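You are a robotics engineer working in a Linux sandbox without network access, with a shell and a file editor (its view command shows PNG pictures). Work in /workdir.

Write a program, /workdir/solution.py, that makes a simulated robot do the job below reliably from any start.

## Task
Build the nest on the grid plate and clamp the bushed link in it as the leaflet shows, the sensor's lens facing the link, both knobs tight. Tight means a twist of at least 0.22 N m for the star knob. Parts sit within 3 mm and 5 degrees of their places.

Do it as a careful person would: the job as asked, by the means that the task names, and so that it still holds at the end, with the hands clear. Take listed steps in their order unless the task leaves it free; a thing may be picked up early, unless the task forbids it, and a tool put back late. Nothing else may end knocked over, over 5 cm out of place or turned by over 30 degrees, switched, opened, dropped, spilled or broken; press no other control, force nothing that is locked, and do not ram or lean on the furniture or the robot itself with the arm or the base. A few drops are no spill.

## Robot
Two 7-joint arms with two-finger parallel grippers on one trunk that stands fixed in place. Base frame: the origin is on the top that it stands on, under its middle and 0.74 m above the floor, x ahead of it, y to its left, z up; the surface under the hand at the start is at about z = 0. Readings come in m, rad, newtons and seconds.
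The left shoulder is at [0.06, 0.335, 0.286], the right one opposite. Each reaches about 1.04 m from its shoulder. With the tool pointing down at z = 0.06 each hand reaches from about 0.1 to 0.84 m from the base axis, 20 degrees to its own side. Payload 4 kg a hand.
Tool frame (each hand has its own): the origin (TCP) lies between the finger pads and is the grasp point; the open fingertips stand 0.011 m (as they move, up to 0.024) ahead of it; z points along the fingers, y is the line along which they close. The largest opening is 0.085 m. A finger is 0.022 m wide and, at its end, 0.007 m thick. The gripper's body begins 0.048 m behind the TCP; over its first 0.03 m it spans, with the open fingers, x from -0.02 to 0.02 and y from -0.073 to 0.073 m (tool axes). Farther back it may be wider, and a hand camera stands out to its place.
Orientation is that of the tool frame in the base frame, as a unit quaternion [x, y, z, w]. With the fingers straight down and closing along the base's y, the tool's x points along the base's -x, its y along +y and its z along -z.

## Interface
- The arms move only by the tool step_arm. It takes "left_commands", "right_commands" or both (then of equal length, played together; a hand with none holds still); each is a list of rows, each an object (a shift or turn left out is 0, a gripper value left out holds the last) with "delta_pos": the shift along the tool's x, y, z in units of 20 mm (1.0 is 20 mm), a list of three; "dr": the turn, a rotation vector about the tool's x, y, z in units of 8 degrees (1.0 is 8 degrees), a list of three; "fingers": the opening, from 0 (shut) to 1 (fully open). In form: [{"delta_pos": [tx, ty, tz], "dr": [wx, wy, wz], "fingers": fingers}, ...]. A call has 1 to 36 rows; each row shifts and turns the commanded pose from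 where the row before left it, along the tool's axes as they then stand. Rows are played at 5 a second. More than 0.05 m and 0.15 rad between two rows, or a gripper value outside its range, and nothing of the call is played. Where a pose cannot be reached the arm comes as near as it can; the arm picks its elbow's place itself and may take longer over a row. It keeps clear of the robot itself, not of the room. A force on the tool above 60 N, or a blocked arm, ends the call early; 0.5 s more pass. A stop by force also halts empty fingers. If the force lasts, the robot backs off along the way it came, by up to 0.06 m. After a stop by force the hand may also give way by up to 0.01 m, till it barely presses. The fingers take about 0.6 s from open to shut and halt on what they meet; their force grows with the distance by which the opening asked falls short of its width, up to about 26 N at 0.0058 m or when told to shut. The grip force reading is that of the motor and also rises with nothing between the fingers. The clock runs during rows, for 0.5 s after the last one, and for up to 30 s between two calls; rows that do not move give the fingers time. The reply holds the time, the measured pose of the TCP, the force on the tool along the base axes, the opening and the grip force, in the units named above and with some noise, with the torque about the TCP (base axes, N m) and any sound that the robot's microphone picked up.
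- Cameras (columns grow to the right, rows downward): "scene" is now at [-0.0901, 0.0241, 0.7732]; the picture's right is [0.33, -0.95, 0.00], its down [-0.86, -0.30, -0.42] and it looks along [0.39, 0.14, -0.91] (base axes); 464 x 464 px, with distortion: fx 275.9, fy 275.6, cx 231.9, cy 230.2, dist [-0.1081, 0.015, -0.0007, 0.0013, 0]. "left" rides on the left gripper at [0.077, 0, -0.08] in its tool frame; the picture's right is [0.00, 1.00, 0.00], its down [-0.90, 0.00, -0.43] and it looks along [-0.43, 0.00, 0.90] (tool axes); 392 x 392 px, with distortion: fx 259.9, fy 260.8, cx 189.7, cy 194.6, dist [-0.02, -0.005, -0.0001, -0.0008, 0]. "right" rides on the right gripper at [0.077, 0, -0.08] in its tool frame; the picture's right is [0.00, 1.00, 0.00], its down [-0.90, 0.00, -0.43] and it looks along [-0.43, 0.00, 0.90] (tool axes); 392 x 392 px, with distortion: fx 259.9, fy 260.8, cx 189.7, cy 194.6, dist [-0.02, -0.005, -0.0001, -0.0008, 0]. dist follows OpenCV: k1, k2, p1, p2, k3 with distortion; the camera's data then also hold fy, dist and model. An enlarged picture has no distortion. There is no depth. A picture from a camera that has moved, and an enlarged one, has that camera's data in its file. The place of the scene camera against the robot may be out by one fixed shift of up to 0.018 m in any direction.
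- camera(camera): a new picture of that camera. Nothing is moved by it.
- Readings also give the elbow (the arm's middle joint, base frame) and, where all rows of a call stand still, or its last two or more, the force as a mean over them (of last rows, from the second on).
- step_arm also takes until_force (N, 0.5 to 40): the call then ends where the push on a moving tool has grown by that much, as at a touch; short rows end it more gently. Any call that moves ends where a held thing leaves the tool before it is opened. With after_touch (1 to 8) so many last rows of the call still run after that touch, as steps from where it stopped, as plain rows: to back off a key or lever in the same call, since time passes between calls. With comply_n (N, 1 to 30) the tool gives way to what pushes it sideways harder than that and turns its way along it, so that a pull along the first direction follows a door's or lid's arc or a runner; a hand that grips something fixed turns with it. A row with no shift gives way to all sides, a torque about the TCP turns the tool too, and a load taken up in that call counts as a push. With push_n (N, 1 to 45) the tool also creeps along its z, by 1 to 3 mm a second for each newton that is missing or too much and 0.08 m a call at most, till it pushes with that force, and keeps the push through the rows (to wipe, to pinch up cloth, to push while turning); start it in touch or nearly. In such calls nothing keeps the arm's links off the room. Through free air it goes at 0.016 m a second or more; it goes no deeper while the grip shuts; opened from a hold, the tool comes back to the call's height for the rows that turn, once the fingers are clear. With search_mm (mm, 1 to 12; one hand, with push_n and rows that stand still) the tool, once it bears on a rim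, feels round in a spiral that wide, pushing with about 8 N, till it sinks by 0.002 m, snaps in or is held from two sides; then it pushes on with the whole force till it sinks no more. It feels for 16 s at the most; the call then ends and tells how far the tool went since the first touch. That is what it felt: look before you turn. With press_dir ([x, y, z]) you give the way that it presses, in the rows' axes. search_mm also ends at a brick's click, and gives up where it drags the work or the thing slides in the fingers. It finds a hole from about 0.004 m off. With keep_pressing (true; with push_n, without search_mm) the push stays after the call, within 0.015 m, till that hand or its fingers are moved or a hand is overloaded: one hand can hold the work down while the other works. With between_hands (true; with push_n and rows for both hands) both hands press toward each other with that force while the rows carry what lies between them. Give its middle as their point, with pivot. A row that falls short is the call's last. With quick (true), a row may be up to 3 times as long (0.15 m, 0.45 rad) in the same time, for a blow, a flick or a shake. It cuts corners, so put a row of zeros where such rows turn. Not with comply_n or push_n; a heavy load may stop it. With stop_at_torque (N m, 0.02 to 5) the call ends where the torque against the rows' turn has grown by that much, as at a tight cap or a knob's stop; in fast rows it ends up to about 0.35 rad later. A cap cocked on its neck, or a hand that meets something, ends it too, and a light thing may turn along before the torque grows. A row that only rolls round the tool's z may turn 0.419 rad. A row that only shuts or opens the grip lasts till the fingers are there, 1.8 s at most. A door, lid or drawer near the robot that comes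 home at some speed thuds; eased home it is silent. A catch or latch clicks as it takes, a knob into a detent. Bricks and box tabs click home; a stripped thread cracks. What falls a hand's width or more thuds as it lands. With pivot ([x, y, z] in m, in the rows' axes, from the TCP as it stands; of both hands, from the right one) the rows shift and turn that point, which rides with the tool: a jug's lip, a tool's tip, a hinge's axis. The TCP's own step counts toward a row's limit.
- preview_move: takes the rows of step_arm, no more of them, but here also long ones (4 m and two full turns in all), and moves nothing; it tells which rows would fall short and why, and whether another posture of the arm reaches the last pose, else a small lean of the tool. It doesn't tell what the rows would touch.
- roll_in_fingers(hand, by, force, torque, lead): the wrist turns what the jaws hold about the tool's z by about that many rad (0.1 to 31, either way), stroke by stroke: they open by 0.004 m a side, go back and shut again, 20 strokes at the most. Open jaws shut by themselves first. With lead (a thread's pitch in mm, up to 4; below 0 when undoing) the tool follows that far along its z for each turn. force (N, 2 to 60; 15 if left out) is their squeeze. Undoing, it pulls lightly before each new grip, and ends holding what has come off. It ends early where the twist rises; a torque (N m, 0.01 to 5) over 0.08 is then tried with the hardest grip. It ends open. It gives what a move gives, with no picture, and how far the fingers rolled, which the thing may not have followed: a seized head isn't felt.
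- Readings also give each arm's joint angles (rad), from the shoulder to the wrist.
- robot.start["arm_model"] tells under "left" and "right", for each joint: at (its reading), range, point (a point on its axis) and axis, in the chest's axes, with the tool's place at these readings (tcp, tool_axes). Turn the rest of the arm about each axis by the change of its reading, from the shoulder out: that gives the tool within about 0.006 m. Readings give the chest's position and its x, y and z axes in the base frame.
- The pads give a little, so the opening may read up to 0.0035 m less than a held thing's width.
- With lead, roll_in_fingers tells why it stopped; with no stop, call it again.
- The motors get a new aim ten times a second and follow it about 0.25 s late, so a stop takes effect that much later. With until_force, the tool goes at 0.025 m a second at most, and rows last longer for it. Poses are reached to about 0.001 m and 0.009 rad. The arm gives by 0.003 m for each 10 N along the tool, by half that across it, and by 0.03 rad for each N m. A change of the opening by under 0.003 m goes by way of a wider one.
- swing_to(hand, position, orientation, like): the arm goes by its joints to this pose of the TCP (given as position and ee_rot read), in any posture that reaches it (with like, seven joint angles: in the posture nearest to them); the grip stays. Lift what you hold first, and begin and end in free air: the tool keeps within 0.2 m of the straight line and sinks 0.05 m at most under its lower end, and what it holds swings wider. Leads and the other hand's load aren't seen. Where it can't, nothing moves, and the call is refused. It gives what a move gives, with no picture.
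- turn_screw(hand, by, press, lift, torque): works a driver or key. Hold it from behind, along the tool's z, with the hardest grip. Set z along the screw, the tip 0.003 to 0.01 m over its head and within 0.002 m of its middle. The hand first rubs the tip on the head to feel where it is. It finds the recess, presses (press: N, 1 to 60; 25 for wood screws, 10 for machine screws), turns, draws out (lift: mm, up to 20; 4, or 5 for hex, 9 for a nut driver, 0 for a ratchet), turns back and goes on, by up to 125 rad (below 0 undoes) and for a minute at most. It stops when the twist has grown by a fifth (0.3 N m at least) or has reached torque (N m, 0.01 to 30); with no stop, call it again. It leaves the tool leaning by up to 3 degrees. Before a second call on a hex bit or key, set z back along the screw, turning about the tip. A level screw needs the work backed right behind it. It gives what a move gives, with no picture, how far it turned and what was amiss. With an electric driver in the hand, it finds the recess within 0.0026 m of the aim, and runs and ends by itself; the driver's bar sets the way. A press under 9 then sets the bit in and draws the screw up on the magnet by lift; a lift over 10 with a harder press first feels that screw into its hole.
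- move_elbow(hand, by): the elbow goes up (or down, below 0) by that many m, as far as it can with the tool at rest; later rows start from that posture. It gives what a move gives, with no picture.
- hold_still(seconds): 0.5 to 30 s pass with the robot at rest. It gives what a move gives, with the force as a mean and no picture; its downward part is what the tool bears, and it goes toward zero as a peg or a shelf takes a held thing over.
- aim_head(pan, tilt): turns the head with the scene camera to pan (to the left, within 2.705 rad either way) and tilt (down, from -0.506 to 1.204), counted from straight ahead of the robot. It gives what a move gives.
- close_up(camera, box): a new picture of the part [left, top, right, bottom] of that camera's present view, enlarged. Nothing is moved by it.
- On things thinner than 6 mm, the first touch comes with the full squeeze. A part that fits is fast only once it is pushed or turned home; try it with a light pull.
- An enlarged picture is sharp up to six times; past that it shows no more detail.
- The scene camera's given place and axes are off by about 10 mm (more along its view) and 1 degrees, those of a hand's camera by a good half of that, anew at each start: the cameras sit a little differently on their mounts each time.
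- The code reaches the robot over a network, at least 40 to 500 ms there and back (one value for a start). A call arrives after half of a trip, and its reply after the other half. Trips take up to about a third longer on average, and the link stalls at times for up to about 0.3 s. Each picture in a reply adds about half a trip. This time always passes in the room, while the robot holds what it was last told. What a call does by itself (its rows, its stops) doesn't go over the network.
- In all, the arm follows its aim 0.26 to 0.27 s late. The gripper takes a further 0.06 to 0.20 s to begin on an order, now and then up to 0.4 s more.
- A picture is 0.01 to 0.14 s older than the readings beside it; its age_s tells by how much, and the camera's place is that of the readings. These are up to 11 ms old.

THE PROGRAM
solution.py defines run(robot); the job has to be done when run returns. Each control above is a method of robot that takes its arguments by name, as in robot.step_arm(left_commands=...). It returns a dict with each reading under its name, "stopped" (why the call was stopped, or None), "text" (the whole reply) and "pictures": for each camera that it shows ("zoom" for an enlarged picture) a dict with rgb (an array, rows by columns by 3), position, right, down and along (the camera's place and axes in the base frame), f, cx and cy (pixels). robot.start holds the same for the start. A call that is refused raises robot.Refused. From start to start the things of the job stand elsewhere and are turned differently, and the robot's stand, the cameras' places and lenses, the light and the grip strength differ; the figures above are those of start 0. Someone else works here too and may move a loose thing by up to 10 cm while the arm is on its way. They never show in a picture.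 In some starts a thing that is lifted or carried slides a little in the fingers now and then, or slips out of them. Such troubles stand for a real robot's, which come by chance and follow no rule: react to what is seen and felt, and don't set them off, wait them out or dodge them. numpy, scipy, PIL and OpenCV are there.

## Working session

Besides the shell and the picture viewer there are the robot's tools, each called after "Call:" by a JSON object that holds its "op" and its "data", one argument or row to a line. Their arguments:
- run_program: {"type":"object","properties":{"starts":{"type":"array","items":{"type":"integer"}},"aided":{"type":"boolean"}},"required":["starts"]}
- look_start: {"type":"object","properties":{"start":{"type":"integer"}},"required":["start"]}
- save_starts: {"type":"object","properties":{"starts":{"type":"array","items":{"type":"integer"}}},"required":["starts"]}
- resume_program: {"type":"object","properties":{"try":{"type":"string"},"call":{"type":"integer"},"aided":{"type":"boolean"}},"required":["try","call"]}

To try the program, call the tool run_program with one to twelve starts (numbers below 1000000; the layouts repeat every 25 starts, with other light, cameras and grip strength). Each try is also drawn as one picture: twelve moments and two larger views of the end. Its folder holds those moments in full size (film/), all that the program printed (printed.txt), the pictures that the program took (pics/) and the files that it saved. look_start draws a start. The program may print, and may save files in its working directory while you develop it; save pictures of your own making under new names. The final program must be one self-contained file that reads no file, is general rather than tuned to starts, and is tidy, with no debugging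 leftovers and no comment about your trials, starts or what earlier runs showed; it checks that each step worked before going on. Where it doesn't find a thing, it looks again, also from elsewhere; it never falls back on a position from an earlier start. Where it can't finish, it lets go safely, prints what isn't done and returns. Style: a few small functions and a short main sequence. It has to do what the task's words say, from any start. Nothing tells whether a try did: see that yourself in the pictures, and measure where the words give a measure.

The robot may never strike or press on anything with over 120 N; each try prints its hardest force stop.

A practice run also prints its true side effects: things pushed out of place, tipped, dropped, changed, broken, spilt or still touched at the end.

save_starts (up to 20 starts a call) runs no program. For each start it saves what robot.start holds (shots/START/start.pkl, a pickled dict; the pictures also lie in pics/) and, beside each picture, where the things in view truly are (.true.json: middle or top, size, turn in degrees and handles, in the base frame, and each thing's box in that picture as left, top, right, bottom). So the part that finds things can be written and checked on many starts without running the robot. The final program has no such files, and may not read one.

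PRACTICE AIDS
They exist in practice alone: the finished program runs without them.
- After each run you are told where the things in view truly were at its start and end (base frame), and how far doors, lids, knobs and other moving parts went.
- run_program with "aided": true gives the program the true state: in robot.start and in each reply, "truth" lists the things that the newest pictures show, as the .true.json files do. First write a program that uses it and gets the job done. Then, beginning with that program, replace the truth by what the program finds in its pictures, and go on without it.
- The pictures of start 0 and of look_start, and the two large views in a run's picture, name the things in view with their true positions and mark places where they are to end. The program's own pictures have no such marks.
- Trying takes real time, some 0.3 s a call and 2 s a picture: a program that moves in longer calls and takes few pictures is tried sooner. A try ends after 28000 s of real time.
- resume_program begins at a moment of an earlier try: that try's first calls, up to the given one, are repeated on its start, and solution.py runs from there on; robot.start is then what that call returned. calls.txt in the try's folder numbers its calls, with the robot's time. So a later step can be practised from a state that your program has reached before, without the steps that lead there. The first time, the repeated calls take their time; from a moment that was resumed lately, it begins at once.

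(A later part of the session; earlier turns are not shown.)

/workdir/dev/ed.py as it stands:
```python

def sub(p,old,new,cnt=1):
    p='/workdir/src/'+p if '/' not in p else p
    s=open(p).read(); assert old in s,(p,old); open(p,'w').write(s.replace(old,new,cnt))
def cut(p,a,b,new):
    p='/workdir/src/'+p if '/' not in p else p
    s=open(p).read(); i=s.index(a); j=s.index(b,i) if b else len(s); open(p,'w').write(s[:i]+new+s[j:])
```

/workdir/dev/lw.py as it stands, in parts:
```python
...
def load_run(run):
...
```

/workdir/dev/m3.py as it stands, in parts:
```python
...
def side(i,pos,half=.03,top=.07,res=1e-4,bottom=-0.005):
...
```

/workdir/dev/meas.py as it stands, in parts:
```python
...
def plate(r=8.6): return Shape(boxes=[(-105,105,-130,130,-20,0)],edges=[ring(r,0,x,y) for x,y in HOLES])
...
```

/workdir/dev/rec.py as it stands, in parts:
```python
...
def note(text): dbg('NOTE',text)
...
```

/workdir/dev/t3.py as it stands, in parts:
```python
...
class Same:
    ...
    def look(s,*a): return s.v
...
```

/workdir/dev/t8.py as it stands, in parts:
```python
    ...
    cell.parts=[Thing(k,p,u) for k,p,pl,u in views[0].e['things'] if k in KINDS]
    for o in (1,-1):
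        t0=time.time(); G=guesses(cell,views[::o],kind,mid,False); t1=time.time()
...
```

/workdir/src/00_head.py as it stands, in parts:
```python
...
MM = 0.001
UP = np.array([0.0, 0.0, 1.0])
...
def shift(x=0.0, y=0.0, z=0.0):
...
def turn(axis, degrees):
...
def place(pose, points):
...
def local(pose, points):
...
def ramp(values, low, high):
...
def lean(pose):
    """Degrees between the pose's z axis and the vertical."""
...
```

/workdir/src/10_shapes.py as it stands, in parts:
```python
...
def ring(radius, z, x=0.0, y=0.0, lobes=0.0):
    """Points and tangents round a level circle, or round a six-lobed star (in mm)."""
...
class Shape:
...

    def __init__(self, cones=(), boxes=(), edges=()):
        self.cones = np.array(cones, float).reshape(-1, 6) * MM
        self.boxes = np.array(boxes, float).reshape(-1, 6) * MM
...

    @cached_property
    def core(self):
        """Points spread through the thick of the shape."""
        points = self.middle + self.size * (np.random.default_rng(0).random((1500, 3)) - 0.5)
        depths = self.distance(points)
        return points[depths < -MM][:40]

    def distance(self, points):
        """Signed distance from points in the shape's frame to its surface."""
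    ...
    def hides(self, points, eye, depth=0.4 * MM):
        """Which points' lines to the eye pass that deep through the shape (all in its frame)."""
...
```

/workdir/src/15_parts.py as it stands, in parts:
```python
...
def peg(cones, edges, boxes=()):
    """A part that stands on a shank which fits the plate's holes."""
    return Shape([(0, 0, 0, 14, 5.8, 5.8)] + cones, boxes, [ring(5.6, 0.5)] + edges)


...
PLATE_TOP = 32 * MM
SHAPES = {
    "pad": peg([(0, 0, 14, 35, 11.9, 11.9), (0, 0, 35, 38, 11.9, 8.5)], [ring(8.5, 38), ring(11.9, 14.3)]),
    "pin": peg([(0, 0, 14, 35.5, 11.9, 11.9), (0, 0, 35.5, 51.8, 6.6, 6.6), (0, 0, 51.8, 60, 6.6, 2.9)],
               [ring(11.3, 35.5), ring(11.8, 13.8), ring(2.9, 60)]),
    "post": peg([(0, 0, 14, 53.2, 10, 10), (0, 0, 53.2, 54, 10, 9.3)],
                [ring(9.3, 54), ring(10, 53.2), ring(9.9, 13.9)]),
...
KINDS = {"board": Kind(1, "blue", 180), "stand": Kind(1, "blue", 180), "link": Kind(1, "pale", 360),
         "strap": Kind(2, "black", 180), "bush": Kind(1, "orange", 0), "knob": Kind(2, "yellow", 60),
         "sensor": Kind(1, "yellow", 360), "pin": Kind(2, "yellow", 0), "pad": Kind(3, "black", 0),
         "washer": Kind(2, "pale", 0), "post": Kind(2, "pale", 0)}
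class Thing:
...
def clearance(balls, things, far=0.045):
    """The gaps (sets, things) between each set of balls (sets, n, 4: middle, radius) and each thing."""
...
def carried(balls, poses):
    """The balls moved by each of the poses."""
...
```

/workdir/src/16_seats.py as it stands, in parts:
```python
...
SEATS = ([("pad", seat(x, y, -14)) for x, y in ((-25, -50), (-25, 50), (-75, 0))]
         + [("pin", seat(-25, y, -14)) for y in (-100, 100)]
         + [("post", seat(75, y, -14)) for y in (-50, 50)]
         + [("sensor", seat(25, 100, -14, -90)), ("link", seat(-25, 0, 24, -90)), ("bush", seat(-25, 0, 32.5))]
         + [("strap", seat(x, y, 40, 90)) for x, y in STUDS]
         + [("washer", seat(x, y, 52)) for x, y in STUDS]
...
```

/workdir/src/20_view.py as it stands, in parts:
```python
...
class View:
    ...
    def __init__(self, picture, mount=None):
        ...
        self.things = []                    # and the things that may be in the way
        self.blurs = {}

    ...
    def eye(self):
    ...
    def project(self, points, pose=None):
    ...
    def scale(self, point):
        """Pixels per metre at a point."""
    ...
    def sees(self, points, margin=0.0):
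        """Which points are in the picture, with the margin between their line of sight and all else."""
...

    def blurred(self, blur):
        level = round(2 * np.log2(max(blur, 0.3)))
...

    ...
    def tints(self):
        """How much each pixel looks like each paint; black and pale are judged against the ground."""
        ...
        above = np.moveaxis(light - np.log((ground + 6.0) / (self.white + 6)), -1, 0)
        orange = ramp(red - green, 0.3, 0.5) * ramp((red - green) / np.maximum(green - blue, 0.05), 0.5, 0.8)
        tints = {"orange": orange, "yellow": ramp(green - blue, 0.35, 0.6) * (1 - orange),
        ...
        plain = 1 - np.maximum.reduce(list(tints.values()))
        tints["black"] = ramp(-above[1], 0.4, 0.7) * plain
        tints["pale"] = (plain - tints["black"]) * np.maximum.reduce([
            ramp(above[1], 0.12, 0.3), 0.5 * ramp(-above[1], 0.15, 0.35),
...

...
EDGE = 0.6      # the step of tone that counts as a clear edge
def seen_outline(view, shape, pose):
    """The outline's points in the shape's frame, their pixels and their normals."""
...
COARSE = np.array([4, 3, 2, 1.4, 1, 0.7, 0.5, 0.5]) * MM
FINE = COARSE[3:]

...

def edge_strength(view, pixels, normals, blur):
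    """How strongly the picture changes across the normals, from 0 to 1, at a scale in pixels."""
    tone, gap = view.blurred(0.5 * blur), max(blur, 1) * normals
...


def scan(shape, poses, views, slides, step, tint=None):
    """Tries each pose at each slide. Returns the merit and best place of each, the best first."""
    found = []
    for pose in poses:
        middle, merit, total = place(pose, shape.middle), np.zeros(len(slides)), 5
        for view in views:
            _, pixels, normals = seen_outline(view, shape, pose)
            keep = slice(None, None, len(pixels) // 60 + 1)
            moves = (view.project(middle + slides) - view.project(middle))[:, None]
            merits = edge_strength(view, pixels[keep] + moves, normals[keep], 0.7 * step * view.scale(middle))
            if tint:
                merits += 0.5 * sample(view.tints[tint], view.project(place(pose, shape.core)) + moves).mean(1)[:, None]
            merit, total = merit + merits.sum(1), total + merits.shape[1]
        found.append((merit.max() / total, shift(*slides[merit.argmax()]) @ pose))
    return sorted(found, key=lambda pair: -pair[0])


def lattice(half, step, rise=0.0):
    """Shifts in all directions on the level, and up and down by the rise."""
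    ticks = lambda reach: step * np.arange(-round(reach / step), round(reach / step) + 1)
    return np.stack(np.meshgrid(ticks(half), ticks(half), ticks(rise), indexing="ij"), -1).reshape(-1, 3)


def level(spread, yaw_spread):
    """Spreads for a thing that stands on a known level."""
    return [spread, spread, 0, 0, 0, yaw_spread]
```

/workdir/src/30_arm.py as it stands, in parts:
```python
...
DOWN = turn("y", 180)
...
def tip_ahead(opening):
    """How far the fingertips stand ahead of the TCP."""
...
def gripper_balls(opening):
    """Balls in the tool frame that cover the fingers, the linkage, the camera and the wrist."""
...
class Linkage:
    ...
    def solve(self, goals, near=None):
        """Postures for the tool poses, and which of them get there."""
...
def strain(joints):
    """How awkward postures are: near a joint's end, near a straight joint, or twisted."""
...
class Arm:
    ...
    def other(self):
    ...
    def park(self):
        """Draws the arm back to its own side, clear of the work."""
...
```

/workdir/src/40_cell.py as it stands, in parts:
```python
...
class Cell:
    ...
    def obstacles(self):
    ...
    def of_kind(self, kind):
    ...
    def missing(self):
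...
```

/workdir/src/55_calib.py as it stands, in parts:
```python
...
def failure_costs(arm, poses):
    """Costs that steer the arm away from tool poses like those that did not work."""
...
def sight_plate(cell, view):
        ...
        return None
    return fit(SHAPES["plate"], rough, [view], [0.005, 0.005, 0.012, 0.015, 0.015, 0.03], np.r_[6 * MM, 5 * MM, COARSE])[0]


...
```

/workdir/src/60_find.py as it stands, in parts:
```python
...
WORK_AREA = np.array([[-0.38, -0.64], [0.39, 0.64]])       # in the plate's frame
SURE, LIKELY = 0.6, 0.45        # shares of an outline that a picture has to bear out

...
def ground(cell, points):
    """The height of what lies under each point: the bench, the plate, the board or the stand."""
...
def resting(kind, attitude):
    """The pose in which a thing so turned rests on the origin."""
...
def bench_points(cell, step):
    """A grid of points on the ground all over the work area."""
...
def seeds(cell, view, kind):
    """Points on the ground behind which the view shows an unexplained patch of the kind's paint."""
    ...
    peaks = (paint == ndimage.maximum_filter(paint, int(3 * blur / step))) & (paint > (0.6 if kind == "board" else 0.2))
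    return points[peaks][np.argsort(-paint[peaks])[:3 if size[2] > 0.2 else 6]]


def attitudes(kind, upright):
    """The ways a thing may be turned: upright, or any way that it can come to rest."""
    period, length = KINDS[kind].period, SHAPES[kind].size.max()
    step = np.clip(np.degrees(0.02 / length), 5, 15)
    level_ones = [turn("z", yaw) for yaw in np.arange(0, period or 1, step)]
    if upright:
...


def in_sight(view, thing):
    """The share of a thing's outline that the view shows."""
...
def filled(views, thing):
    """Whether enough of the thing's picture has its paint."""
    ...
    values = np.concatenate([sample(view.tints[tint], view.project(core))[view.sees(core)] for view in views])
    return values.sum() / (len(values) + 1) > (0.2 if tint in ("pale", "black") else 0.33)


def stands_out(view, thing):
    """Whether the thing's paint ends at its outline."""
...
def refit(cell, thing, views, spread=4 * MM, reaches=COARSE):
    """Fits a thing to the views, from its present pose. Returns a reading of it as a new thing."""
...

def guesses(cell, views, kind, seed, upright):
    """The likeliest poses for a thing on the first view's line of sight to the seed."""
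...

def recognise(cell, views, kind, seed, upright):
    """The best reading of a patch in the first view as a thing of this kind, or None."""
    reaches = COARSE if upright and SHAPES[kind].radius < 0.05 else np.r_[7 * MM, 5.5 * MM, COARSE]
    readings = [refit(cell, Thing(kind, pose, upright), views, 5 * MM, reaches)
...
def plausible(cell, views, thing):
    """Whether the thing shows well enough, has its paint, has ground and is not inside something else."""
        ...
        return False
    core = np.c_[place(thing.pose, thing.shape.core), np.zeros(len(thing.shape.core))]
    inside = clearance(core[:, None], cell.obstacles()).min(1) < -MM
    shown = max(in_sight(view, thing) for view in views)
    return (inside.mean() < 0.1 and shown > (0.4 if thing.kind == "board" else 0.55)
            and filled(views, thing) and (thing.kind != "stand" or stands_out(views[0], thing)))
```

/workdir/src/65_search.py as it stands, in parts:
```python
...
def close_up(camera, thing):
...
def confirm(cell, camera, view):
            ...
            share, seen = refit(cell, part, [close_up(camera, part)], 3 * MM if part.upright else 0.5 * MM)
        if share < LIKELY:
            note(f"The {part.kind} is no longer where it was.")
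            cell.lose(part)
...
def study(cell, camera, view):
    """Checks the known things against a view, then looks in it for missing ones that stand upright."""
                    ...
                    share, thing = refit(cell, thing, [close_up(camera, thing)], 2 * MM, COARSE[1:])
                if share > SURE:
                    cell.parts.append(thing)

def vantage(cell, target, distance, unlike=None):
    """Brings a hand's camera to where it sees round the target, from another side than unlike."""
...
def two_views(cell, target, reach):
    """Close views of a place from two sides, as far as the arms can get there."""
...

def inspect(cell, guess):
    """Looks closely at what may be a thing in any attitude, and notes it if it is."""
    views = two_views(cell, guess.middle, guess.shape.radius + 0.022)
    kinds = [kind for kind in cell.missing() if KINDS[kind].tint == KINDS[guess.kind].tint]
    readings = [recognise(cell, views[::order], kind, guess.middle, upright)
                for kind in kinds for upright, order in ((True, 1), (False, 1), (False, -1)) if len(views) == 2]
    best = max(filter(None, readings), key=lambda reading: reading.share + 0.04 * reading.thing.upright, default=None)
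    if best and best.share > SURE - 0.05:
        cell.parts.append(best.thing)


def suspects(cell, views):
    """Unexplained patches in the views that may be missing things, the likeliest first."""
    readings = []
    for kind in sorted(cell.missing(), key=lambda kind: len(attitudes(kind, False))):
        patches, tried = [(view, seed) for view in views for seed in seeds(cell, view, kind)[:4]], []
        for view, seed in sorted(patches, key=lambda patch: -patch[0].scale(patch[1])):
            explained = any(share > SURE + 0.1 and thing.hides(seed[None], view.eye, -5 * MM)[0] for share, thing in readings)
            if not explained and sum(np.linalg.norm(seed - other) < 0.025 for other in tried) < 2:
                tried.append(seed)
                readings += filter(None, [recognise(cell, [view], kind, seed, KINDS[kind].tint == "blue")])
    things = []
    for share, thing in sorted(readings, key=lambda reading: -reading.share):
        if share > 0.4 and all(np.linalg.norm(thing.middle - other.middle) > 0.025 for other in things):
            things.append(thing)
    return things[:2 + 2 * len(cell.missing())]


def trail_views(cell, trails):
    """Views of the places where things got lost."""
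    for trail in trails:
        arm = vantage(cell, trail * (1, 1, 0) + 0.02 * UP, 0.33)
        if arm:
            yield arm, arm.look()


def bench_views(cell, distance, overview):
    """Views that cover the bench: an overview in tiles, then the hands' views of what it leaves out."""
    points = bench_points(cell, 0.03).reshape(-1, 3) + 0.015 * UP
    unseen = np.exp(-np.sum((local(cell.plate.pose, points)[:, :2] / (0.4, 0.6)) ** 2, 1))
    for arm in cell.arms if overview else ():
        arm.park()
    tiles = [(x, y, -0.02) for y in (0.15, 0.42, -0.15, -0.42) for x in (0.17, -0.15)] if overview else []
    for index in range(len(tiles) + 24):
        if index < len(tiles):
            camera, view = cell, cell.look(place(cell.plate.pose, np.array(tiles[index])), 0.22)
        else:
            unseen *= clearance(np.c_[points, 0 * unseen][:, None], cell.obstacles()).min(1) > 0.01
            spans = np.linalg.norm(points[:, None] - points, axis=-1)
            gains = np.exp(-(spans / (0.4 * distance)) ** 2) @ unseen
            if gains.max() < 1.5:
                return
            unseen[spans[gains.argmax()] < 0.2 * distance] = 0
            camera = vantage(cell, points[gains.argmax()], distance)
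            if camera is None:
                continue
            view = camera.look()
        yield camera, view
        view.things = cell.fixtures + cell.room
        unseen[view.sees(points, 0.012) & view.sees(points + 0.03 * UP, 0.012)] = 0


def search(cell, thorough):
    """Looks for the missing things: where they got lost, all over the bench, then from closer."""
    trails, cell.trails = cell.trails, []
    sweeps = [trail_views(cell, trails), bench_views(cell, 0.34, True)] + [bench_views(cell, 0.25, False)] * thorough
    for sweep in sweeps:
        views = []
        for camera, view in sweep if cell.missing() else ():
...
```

View /workdir/v/a.png

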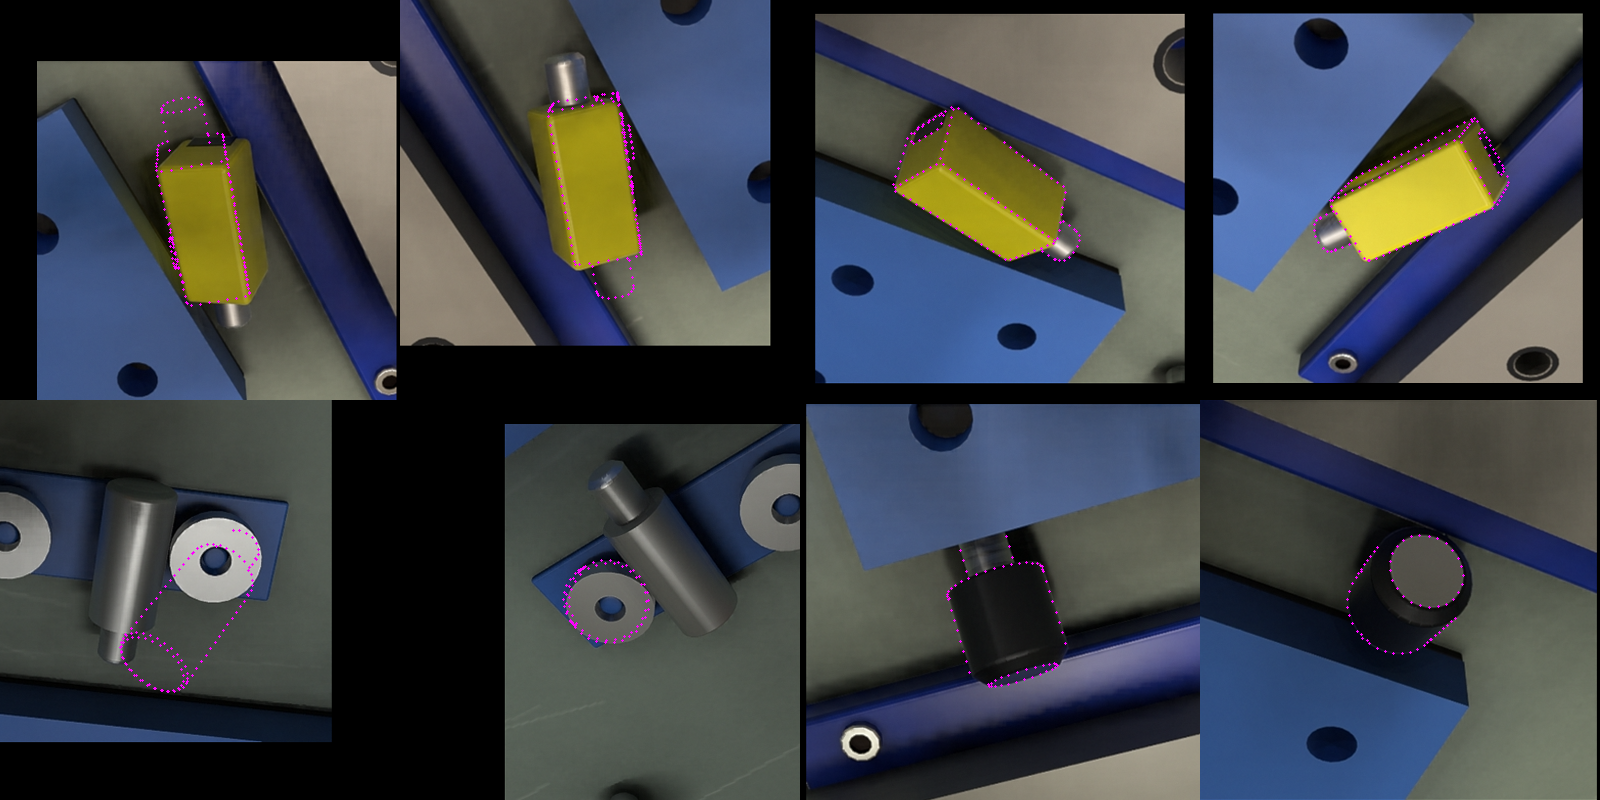

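```bash
cd /workdir && python3 - <<'E'
exec(open('dev/ed.py').read())
cut('20_view.py','    def blurred(','    @cached_property\n    def tints','''    def edge_maps(self, tolerance):
        """For eight directions, how clearly an edge lies across each within the tolerance (pixels)."""
        grade = round(2 * np.log2(max(tolerance, 0.7)))
        if grade not in self.maps:
            tolerance = 2 ** (grade / 2)
            blur = max(0.25 * tolerance, 0.6)
            tone = cv2.GaussianBlur(self.tone, (0, 0), blur)
            dy, dx = np.gradient(tone, axis=(0, 1))
            xx, yy, xy = (dx * dx).sum(-1), (dy * dy).sum(-1), (dx * dy).sum(-1)
            steps = 2.5 * np.hypot(blur, 0.8) * np.sqrt(xx + yy)
            strength, angle = steps ** 2 / (steps ** 2 + (1.5 * EDGE) ** 2), 0.5 * np.arctan2(2 * xy, xx - yy)
            disc = cv2.getStructuringElement(cv2.MORPH_ELLIPSE, (2 * int(0.8 * tolerance) + 1,) * 2)
            maps = [np.float32(strength * np.cos(angle - k * np.pi / 8) ** 8) for k in range(8)]
            self.maps[grade] = np.array([cv2.GaussianBlur(cv2.dilate(m, disc), (0, 0), 0.5 * tolerance) for m in maps])
        return self.maps[grade]

''')
sub('20_view.py','self.blurs = {}','self.maps = {}')
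sub('20_view.py','ramp(red - green, 0.3, 0.5)','ramp(red - green, 0.18, 0.36)')
sub('20_view.py','''        tints["black"] = ramp(-above[1], 0.4, 0.7) * plain
        tints["pale"] = (plain - tints["black"]) * np.maximum.reduce([''','''        tints["black"] = ramp(-above[1], 0.3, 1.0) * plain
        tints["pale"] = plain * ramp(above[1], -0.7, -0.4) * np.maximum.reduce([''')
cut('20_view.py','\ndef edge_strength(','def lattice(','''def scan(shape, poses, views, slides, step, tint=None):
    """Tries each pose at each slide. Returns the merit and best place of each, the best first."""
    middle = place(poses[0], shape.middle)
    moves = [np.round(view.project(middle + slides) - view.project(middle)).astype(int) for view in views]
    maps = [view.edge_maps(0.7 * step * view.scale(middle)) for view in views]
    rim = max(np.abs(move).max() for move in moves) + 1
    maps = [np.pad(np.concatenate([edges, [view.tints[tint] if tint else 0 * edges[0]]]), ((0, 0), (rim, rim), (rim, rim)))
            for view, edges in zip(views, maps)]
    found = []
    for pose in poses:
        merit, total = np.zeros(len(slides)), 5
        for view, layers, move in zip(views, maps, moves):
            _, pixels, normals = seen_outline(view, shape, pose)
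            keep = slice(None, None, len(pixels) // 64 + 1)
            pixels, core = pixels[keep], view.project(place(pose, shape.core[:20]))
            layer = np.round(np.arctan2(*normals[keep].T[::-1]) * 8 / np.pi).astype(int) % 8
            u, v = np.clip(np.vstack([pixels, core]).round().astype(int), 0, len(view.rgb) - 1).T + rim
            spots = np.ravel_multi_index((np.r_[layer, np.full(len(core), 8)], v, u), layers.shape)
            weights = np.r_[np.ones(len(pixels)), np.full(len(core), 0.4 * len(pixels) / len(core))].astype(np.float32)
            merit += weights @ layers.ravel()[spots[:, None] + move @ (1, layers.shape[2])]
            total += len(pixels)
        found.append((merit.max() / total, shift(*slides[merit.argmax()]) @ pose))
    return sorted(found, key=lambda pair: -pair[0])


''')
cut('20_view.py','def lattice(','def level(','''def lattice(half, step, rise=0.0):
    """Shifts in all directions on the level, and up to the rise."""
    ticks = step * np.arange(-round(half / step), round(half / step) + 1)
    return np.stack(np.meshgrid(ticks, ticks, np.arange(0, rise + 1e-9, step), indexing="ij"), -1).reshape(-1, 3)


''')
sub('10_shapes.py','def __init__(self, cones=(), boxes=(), edges=()):\n','def __init__(self, cones=(), boxes=(), edges=(), shank=0):\n        self.shank = shank * MM\n')
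sub('10_shapes.py','"""Points spread through the thick of the shape."""','"""Points spread through the inside of the shape, above its bare shank."""')
sub('10_shapes.py','''        depths = self.distance(points)
        return points[depths < -MM][:40]''','''        return points[(self.distance(points) < -MM) & (points[:, 2] > self.shank)][:40]''')
sub('15_parts.py','[ring(5.6, 0.5)] + edges)','[ring(5.6, 0.5)] + edges, shank=14)')
sub('60_find.py','step = np.clip(np.degrees(0.02 / length), 5, 15)','step = np.clip(np.degrees(0.014 / length), 4, 15)')
sub('60_find.py','(0.2 if tint in ("pale", "black") else 0.33)','(0.12 if tint in ("pale", "black") else 0.33)')
cut('60_find.py','def guesses(','def recognise(','''def embedded(cell, thing):
    """Whether the thing would be partly inside something else."""
    core = np.c_[place(thing.pose, thing.shape.core), np.zeros(len(thing.shape.core))]
    near = [other for other in cell.obstacles() if np.linalg.norm(other.middle - thing.middle) < other.shape.radius + thing.shape.radius]
    return np.mean(clearance(core[:, None], near).min(1) < -MM) > 0.1


def guesses(cell, views, kind, seed, upright):
    """The likeliest poses for a thing on the first view's line of sight to the seed."""
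    shape, tint = SHAPES[kind], KINDS[kind].tint
    sight = (views[0].eye - seed) / (views[0].eye - seed)[2]
    on_sight = lambda height: seed + sight * (height - seed[2])
    step = np.clip(0.05 * shape.size.max(), 2.5 * MM, 7 * MM)
    slides = lattice(max(0.016, (0.35 if upright else 0.45) * shape.size.max()), step)
    floors = [0.0] + [height for height in (3 * MM, 8 * MM, 14 * MM, 22 * MM, PLATE_TOP) if tint != "blue" and np.any(
        np.abs(ground(cell, on_sight(height + shape.middle[2]) + 0.7 * slides) - height) < MM)]
    if not upright and len(views) > 1:
        floors, slides = [max(seed[2] - 0.04, 0)], lattice(slides.max(), step, 0.04)
    elif not upright:
        floors = [floor for floor in floors if floor in (0, 22 * MM, PLATE_TOP)]
    around = np.vstack([on_sight(height) + 1.5 * slides[::7] * (1, 1, 0) for height in (0.005, 0.06)])
    for view in views:
        view.things = [thing for thing in cell.obstacles() if thing.hides(around, view.eye, -4 * MM).any()]
    best, rests = [], [resting(kind, attitude) for attitude in attitudes(kind, upright)]
    for floor in floors:
        poses = [shift(*on_sight(floor + place(pose, shape.middle)[2])[:2], floor) @ pose for pose in rests]
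        if slides[:, 2].any():
            poses = [shift(*seed[:2], floor) @ pose for pose in rests]
        found = [pose for merit, pose in scan(shape, poses, views, slides, step, tint)[:60] if merit > 0.35]
        best += found[:3] if upright else [pose for pose in found if not embedded(cell, Thing(kind, pose))][:6 * len(views)]
    return best + [pose @ turn("z", 180) for pose in best[:1] if kind == "link"]


''')
cut('60_find.py','    core = np.c_[place(thing.pose, thing.shape.core), np.zeros(len(thing.shape.core))]\n    inside',None,'''    shown = max(in_sight(view, thing) for view in views)
    return (shown > (0.4 if thing.kind == "board" else 0.55) and not embedded(cell, thing)
            and filled(views, thing) and (thing.kind != "stand" or stands_out(views[0], thing)))
''')
sub('60_find.py','''    return points[peaks][np.argsort(-paint[peaks])[:3 if size[2] > 0.2 else 6]]''','''    found = points[peaks][np.argsort(-paint[peaks])[:3 if size[2] > 0.2 else 6]]
    for stand in cell.of_kind("stand") if kind == "washer" else ():
        bosses = place(stand.pose, np.array([(-30, 0, 14.5), (30, 0, 14.5)]) * MM)
        found = np.vstack([bosses[view.sees(bosses)], found])
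    return found''')
sub('dev/t8.py',"    for o in (1,-1):","    if kind=='post': cell.parts=[x for x in d['T']]\n    for o in (1,):")
E
OMP_NUM_THREADS=1 python3 dev/t8.py; export OMP_NUM_THREADS=1; time (python3 dev/t7.py v/a.png 009_start6 009_start7 009_start8 & python3 dev/t7.py v/b.png 009_start10 009_start15 009_start17; wait); python3 mont.py v/c.png 1 1 v/a.png v/b.png
```

```text
009_start7 11s 3s [('0.66', True, 83), ('0.66', True, 81), ('0.40', True, 64), ('0.45', True, 63), ('0.51', True, 104), ('0.52', True, 88), ('0.49', True, 176), ('0.47', True, 108), ('0.46', True, 92), ('0.39', True, 77), ('0.48', True, 176), ('0.39', True, 83)]
009_start7 11s 4s [('0.60', True, 82), ('0.60', True, 82), ('0.44', True, 85), ('0.57', True, 97), ('0.43', True, 74), ('0.67', True, 82), ('0.27', True, 88), ('0.57', True, 97), ('0.38', True, 99), ('0.31', True, 92), ('0.29', True, 97), ('0.67', True, 82)]
009_start6 5s 3s [('0.58', True, 90), ('0.58', True, 90), ('0.37', True, 116), ('0.58', True, 90), ('0.39', True, 108), ('0.37', True, 38), ('0.37', True, 38), ('0.58', True, 90), ('0.33', False, 142), ('0.31', True, 140), ('0.33', True, 59), ('0.35', True, 119)]
009_start15 4s 3s [('0.44', True, 100), ('0.82', True, 58), ('0.52', True, 111), ('0.51', True, 128), ('0.41', True, 107), ('0.81', True, 58), ('0.42', True, 93), ('0.46', True, 105), ('0.40', True, 127), ('0.42', True, 105), ('0.82', True, 58), ('0.37', True, 72)]
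pin {'ok': 13}; pad {'ok': 25, 'scan': 1}; post {'ok': 18, 'noseed': 1, 'scan': 1}; washer {'ok': 13, 'scan': 2}; strap {'ok': 18, 'noseed': 1}; knob {'ok': 17}; link {'ok': 5}; pin* {'ok': 6}; sensor {'ok': 10}; board {'ok': 3, 'scan': 1}; bush {'ok': 7}; pad* {'ok': 2}; stand {'ok': 1}; bush {'ok': 11}; pad {'ok': 38}; pin {'ok': 21}; post {'noseed': 3, 'ok': 24}; washer {'ok': 43}; board {'ok': 7}; sensor {'ok': 3}; strap {'ok': 14}; link {'ok': 5}; knob {'ok': 14}; stand {'unfilled': 1, 'ok': 8}; pin* {'ok': 9}; sensor* {'ok': 8}; 
real	2m20.578s
user	3m32.230s
sys	0m4.150s
```

```bash
cd /workdir && python3 - <<'E'
exec(open('dev/ed.py').read())
sub('60_find.py','SURE, LIKELY = 0.6, 0.45        # shares of an outline that a picture has to bear out','SURE, LIKELY, FAINT = 0.6, 0.47, 0.36       # shares of an outline that a picture bears out')
sub('65_search.py','        if share < LIKELY:\n            note(','        if share < FAINT:\n            note(')
sub('65_search.py','                if share > SURE:\n','                if share > (LIKELY if thing.kind == "stand" else SURE):\n')
cut('65_search.py','def inspect(','def trail_views','''def inspect(cell, guess):
    """Looks closely at what may be a thing in any attitude, and notes it if it is."""
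    if guess.kind not in cell.missing() or embedded(cell, guess):
        return
    views = two_views(cell, guess.middle, guess.shape.radius + 0.025)
    if len(views) < 2:
        return
    readings = [refit(cell, guess, views, 5 * MM, WIDE)] * (not guess.upright)
    for kind in sorted(cell.missing(), key=lambda kind: kind != guess.kind):
        if KINDS[kind].tint == KINDS[guess.kind].tint:
            readings += [recognise(cell, views, kind, guess.middle, upright) for upright in {True, guess.upright}]
    readings = [reading for reading in readings if reading and plausible(cell, views, reading.thing)]
    best = max(readings, key=lambda reading: reading.share + 0.04 * reading.thing.upright, default=None)
    if best and best.share > LIKELY:
        cell.parts.append(best.thing)


def suspects(cell, camera, views):
    """Readings of the views' unexplained patches as missing things in any attitude, the best first."""
    readings = []
    for kind in sorted(cell.missing(), key=lambda kind: len(attitudes(kind, False))):
        patches, tried = [(view, seed) for view in views for seed in seeds(cell, view, kind)[:4]], []
        for view, seed in patches:
            explained = any(share > SURE and thing.hides(seed[None], view.eye, -5 * MM)[0] for share, thing in readings)
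            if explained or sum(np.linalg.norm(seed - other) < 0.02 for other in tried) > 1:
                continue
            tried.append(seed)
            reading = recognise(cell, [view], kind, seed, KINDS[kind].tint == "blue")
            if reading and reading.share > LIKELY:
                readings.append(refit(cell, reading.thing, [close_up(camera, reading.thing)], 3 * MM))
    return sorted(readings, key=lambda reading: -reading.share)


''')
cut('65_search.py','def trail_views',None,'''def trail_views(cell, trails):
    """Views of the places where things got lost."""
    for trail in trails:
        arm = vantage(cell, trail * (1, 1, 0) + 0.02 * UP, 0.3)
        if arm:
            yield arm, [arm.look()]


def bench_views(cell, distance, overview, most):
    """Views that cover the bench: an overview in tiles, then the hands' views of what it leaves out."""
    points = bench_points(cell, 0.03).reshape(-1, 3) + 0.015 * UP
    spans = np.linalg.norm(points[:, None] - points, axis=-1)
    unseen = np.exp(-np.sum((local(cell.plate.pose, points)[:, :2] / (0.4, 0.7)) ** 2, 1))
    for count in range(most):
        if overview and count == 0:
            for arm in cell.arms:
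                arm.park()
            camera, views = cell, [cell.look(place(cell.plate.pose, np.array([x, y, -0.02])), 0.22)
                                   for y in (0.42, 0.15, -0.15, -0.42) for x in (0.17, -0.15)]
        else:
            unseen *= clearance(np.c_[points, 0 * unseen][:, None], cell.obstacles()).min(1) > 0.01
            gains = np.exp(-(spans / (0.35 * distance)) ** 2) @ unseen
            if gains.max() < 1:
                return
            unseen[spans[gains.argmax()] < 0.2 * distance] = 0
            camera = vantage(cell, points[gains.argmax()], distance)
            views = [camera.look()] if camera else []
        yield camera, views
        for view in views:
            view.things = cell.fixtures + cell.room
            unseen[view.sees(points, 0.01) & view.sees(points + 0.03 * UP, 0.01)] = 0


def search(cell, thorough):
    """Looks for the missing things: where they got lost, all over the bench, then from closer."""
    trails, cell.trails = cell.trails, []
    sweeps = [trail_views(cell, trails), bench_views(cell, 0.34, True, 9)]
    for sweep in sweeps + [bench_views(cell, 0.26, False, 22)] * thorough:
        doubts = []
        for camera, views in sweep if cell.missing() else ():
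            for view in views:
                study(cell, camera, view)
            readings = suspects(cell, camera, views)
            doubts += [reading for reading in readings if FAINT < reading.share < SURE]
            for reading in readings:
                if reading.share >= SURE:
                    inspect(cell, reading.thing)
            if not cell.missing():
                break
        for reading in sorted(doubts, key=lambda reading: -reading.share)[:4]:
            inspect(cell, reading.thing)
    cell.trails = []
''')
sub('60_find.py','np.r_[7 * MM, 5.5 * MM, COARSE]','WIDE')
sub('55_calib.py','np.r_[6 * MM, 5 * MM, COARSE]','WIDE')
sub('20_view.py','FINE = COARSE[3:]','WIDE, FINE = np.r_[7 * MM, 5.5 * MM, COARSE], COARSE[3:]')
E
cat > src/70_plan.py <<'E'


# ---------------------------------------------------------------- planning grips

ROUND = range(0, 360, 15)
HOVER = 0.05


def across(width, height, bites, yaws=(0,), cost=0.0, along=0):
    """Grips on a level line through a part (mm). Bites tell how far the tips reach past the line."""
    return [(turn("z", yaw) @ shift(along * MM, 0, height * MM), width * MM, bite * MM, cost + 1.2 * rank)
            for yaw in yaws for rank, bite in enumerate(bites)]


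def endwise(length):
    """Grips on the two ends of a part that lies."""
    return [(shift(z=length * MM / 2) @ turn("x", 90), length * MM, bite * MM, cost) for bite, cost in ((7, 5), (3, 7))]


GRIPS = {
    "pad": across(23.8, 27, (9, 6, 3)) + across(23.8, 19, (4,), cost=3) + endwise(38),
    "pin": across(23.8, 27, (9, 6, 3)) + across(23.8, 19, (4,), cost=3) + endwise(60),
    "post": across(19.8, 42, (11, 6, 3)) + across(19.8, 30, (6, 3), cost=1.5) + endwise(54),
    "sensor": across(21.6, 48, (11, 7, 4), (90, 270)) + across(21.6, 30, (6, 3), (90, 270), 2)
              + across(19.8, 48, (9, 4), (0, 180), 3) + across(19.8, 28, (6, 3), (0, 180), 4) + endwise(60),
    "link": across(48, 27, (8, 5), (90, 270)) + across(48, 27, (8,), (45, 135, 225, 315), 1),
    "bush": across(35.8, 31, (4, 2)) + across(28.2, 12, (6,), cost=4) + endwise(35),
    "strap": across(24, 7, (4.5, 3), (90,)) + across(24, 7, (4.5,), (90,), 3, 25) + across(24, 7, (4.5,), (90,), 3, -25),
    "washer": across(26, 4, (2.8, 2)),
    "knob": across(33.4, 15, (6, 3)) + across(33.4, 19, (2,), cost=2),
}
# The turns about its own axis that make no difference to gripping or seating a part.
SPINS = {kind: [0] if kind in ("sensor", "link") else [0, 180] if kind == "strap" else ROUND for kind in GRIPS}

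Hold = namedtuple("Hold", "cost pose width opening tilt")      # pose: the tool's in the part's frame
Goals = namedtuple("Goals", "poses costs seats")               # seats: how many of the first are the seat
Plan = namedtuple("Plan", "cost part arm hold spin")


@cache
def swept_balls(width, opening):
    """The gripper's bulk as it comes to a part and shuts on it."""
    return gripper_balls(opening) + (0, 0, tip_ahead(width) - tip_ahead(opening), 0)


@cache
def holds(kind):
    """The ways to hold a part that keep the open fingers off the part itself, best first."""
    found, itself = [], [Thing(kind, np.eye(4))]
    tilts = [(tilt, DOWN @ turn("y", tilt)) for tilt in range(-180, 180, 10)]
    for line, width, bite, cost in GRIPS[kind]:
        for play, play_cost in ((10 * MM, 0), (5 * MM, 1.5)):
            options = [Hold(cost + play_cost + 1.5 * bool(aside) + abs(tilt) / 100,
                            line @ turned @ shift(aside, 0, bite - tip_ahead(width)), width, width + play, tilt)
                       for tilt, turned in tilts for aside in (0, 5 * MM, -5 * MM)]
            balls = carried(swept_balls(width, width + play), np.array([hold.pose for hold in options]))
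            found += [hold for hold, gap in zip(options, clearance(balls, itself)) if gap > 1.5 * MM]
    return sorted(found, key=lambda hold: hold.cost)


def crowding(gaps, far=0.02):
    """The cost of passing close to things; without end where a gap is too small."""
    cost = lambda gap: (3 * MM / np.clip(gap, 1e-4, far)) ** 1.5
    return np.sum(np.where(gaps > 0.7 * MM, cost(gaps) - cost(far), np.inf), -1)


def hand_costs(cell, part, hold, tools, limits):
    """The costs of coming to the tool poses from above, as far as the gripper alone goes."""
    things, balls = [thing for thing in cell.obstacles() if thing is not part], swept_balls(hold.width, hold.opening)
    slants = np.degrees(np.arccos(np.clip(-tools[:, 2, 2], -1, 1)))
    costs = np.where(slants < 72, (slants / 35) ** 2 + (tools[:, 2, 1] / 0.3) ** 2, np.inf)
    gaps = np.full((len(tools), len(things)), 0.02)
    for height in (0, 0.012, 0.03):
        good = np.flatnonzero(costs + crowding(gaps) < limits)
        if not len(good):
            break
        gaps[good] = np.minimum(gaps[good], clearance(carried(balls, shift(z=height) @ tools[good]), things, 0.02))
    return costs + crowding(gaps)


def arm_costs(arm, part, hold, tools, costs, limit):
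    """Adds what the arm's posture costs, for the cheaper ones of the tool poses."""
    costs = costs + failure_costs(arm, tools)
    good = np.flatnonzero(costs < limit)
    good, result = good[np.argsort(costs[good])[:48]], np.full(len(tools), np.inf)
    if len(good):
        joints, reached = arm.linkage.solve(tools[good])
        easy = reached & (costs[good] + strain(joints) < limit)
        good, joints = good[easy], joints[easy]
    if len(good):
        above, reached = arm.linkage.solve(shift(z=HOVER) @ tools[good], joints)
        balls = swept_balls(hold.width, hold.opening)
        gaps = arm.gaps(np.vstack([joints, above]), balls[balls[:, 3] > 24 * MM], part)
        extra = (crowding(gaps / 4, 0.01).reshape(2, -1).max(0) + np.maximum(strain(joints), strain(above))
                 + 0.1 * np.abs(joints - arm.joints).max(1))
        result[good] = np.where(reached, costs[good] + extra, np.inf)
    return result


def best_goal(arm, part, hold, goals, limit):
    """The cost and the index of the best goal for a part that is held so."""
    extras = goals.costs.copy()
    if part.kind == "knob" and (np.hypot(*place(hold.pose, 0.015 * UP)[:2]) > 2 * MM or lean(hold.pose) < 177):
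        extras[:goals.seats] = np.inf       # the wrist can only turn a knob that lies on its axis
    tools = goals.poses @ hold.pose
    costs = arm_costs(arm, part, hold, tools, extras + hand_costs(arm.cell, part, hold, tools, limit - extras), limit)
    return costs.min(), costs.argmin()


def plan_transfer(cell, part, goals, limit=70.0):
    """The best way to take the part so that it can be brought to one of the goals, or None."""
    spins = np.array([turn("z", spin) for spin in SPINS[part.kind]])
    best = None
    for hold in holds(part.kind):
        spare = limit - hold.cost - goals.costs.min() - 0.5
        if spare < 0:
            break
        tools = part.pose @ spins @ hold.pose
        hand = hand_costs(cell, part, hold, tools, spare)
        for arm in cell.arms if hand.min() < spare else ():
            starts = hold.cost + 0.3 * arm.parked + arm_costs(arm, part, hold, tools, hand, spare)
            if starts.min() + goals.costs.min() < limit:
                cost = starts.min() + best_goal(arm, part, hold, goals, limit - starts.min())[0]
                if cost < limit:
                    limit, best = cost, Plan(cost, part, arm, hold, spins[starts.argmin()])
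    return best


def free_spots(cell, part):
    """A few open places on the bench, handy for the arms and not far from the part."""
    points = bench_points(cell, 0.025).reshape(-1, 3)
    x, y, _ = local(cell.plate.pose, points).T
    things = [thing for thing in cell.obstacles()[1:] if thing is not part]
    gaps = clearance(np.c_[points + 0.02 * UP, 0 * x][:, None], things, 0.25).min(1) - part.shape.radius
    reaches = [np.linalg.norm(points[:, :2] - arm.linkage.points[0, :2], axis=1) for arm in cell.arms]
    costs = (np.linalg.norm(points - part.middle, axis=1) + 2 * np.min(np.abs(np.array(reaches) - 0.42), 0)
             + 10 * np.maximum(0.08 - gaps, 0))
    costs[(gaps < 0.012) | (points[:, 2] > 0) | (x < -0.28) | (x > 0.3) | (np.abs(y) > 0.5)] = np.inf
    spots = []
    while len(spots) < 5 and np.isfinite(costs.min()):
        spots.append(points[costs.argmin()])
        costs[np.linalg.norm(points - spots[-1], axis=1) < 0.12] = np.inf
    return spots


def goals_for(cell, part, seat, detour_cost):
    """Where a part may be brought: to its seat, or else onto the bench, upright or on its side."""
    options = [(seat @ turn("z", spin), 0) for spin in (SPINS[part.kind] if seat is not None else ())]
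    seats = len(options)
    rests = [(resting(part.kind, turn("z", yaw)), detour_cost) for yaw in ROUND]
    if part.kind not in ("link", "strap", "washer"):
        rests += [(resting(part.kind, turn("z", yaw) @ turn("y", 90) @ turn("z", spin)), 2 * detour_cost)
                  for yaw in range(0, 360, 30) for spin in (range(0, 360, 90) if part.kind == "sensor" else ROUND)]
    options += [(shift(*spot) @ pose, cost + 0.5 * rank) for rank, spot in enumerate(free_spots(cell, part))
                for pose, cost in rests]
    return Goals(np.array([pose for pose, _ in options]), np.array([cost for _, cost in options], float), seats)
E
cat > dev/t9.py <<'E'
exec(open('/workdir/dev/load.py').read()); exec(open('/workdir/dev/lw.py').read())
def prep(run):
    d,V=load_run(run); cell=d['cell']; cell.parts=d['T']
    if run=='009_start6':
        cell.parts.append(recognise(cell,V[75:77],'post',np.array([.43,.53,.02]),False).thing)
    for a,sg in zip(cell.arms,(1,-1)): a.rest=np.array([a.linkage.axes[0,2]*sg*np.radians(80),0,0,2,0,1.14,0])
    return cell
if __name__=='__main__':
  for run in sys.argv[1:]:
    cell=prep(run); print(run,end=' '); T0=time.time()
    for kind,s in SEATS:
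        seat=cell.plate.pose@s; t0=time.time(); best=None
        for p in [p for p in cell.of_kind(kind) if not p.placed]:
            g=goals_for(cell,p,seat,12); pl=plan_transfer(cell,p,g,best[0].cost if best else 70.)
            if pl: best=pl,g
        if not best:
            p=[p for p in cell.of_kind(kind) if not p.placed][0]; print('\n  NONE',kind,p.middle,round(lean(p.pose)),'%.0fs'%(time.time()-t0))
        else:
            pl,g=best; p=pl.part; c,i=best_goal(pl.arm,p,pl.hold,g,70)
            if pl.cost>7: print('\n  ',kind,p.middle,'lean %.0f'%lean(p.pose),pl.arm.side,'cost %.1f end %.1f tilt %d w %.0f+%.0f'%(pl.cost,c,pl.hold.tilt,pl.hold.width*1000,(pl.hold.opening-pl.hold.width)*1000),'seat' if i<g.seats else 'stage %.0f %s'%(lean(g.poses[i]),g.poses[i][:2,3]),'%.0fs'%(time.time()-t0))
            else: print('%.0f%s'%(pl.cost,pl.arm.side[0]),end=' ')
        p.pose=seat; p.placed=True
    print('total %.0fs'%(time.time()-T0))
E
export OMP_NUM_THREADS=1; python3 dev/t9.py 009_start6 009_start7 009_start8 > /tmp/a 2>&1 & python3 dev/t9.py 009_start10 009_start15 009_start17; wait; cat /tmp/a
```

```text
009_start10 1l 2l 2l 3l 
   pin [0.216 0.434 0.011] lean 91 left cost 29.6 end 24.9 tilt -110 w 24+10 stage 90 [0.151 0.7  ] 28s
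0l 1l 4l 0l 2l 2l 2r 4l 4l 0l 1l total 46s
009_start15 1r 3r 
   pad [0.247 0.319 0.015] lean 58 right cost 9.5 end 2.3 tilt -30 w 24+10 seat 9s
1l 7l 0r 0l 3l 2r 2l 2l 2l 1l 
  NONE washer [0.382 0.446 0.003] 0 2s
0r 0r total 32s
009_start17 2l 2r 3l 2l 
   pin [0.427 0.593 0.016] lean 70 left cost 9.5 end 1.3 tilt -30 w 24+10 seat 12s
0l 0l 3l 1r 2l 2l 2r 1l 1l 0l 1l total 28s
009_start6 1l 2l 3r 1l 7l 0l 
   post [0.426 0.529 0.013] lean 90 left cost 34.7 end 25.2 tilt 0 w 54+5 stage 90 [0.186 0.708] 18s

   sensor [0.114 0.268 0.03 ] lean 0 right cost 9.6 end 1.2 tilt -20 w 22+10 seat 11s
1l 2l 2l 2l 1l 1l 0l 0l total 47s
009_start7 1l 2l 3r 1l 
   pin [0.423 0.483 0.012] lean 90 left cost 30.3 end 24.2 tilt 90 w 24+10 stage 90 [0.499 0.495] 22s
0l 0l 
  NONE sensor [0.274 0.318 0.016] 82 4s
1l 3l 2l 2l 1l 1l 0l 0l total 40s
009_start8 2r 2r 5r 1l 2l 0l 0l 
  NONE sensor [0.324 0.363 0.021] 58 4s
0l 2l 2l 2l 1l 1l 0l 1r total 18s
```

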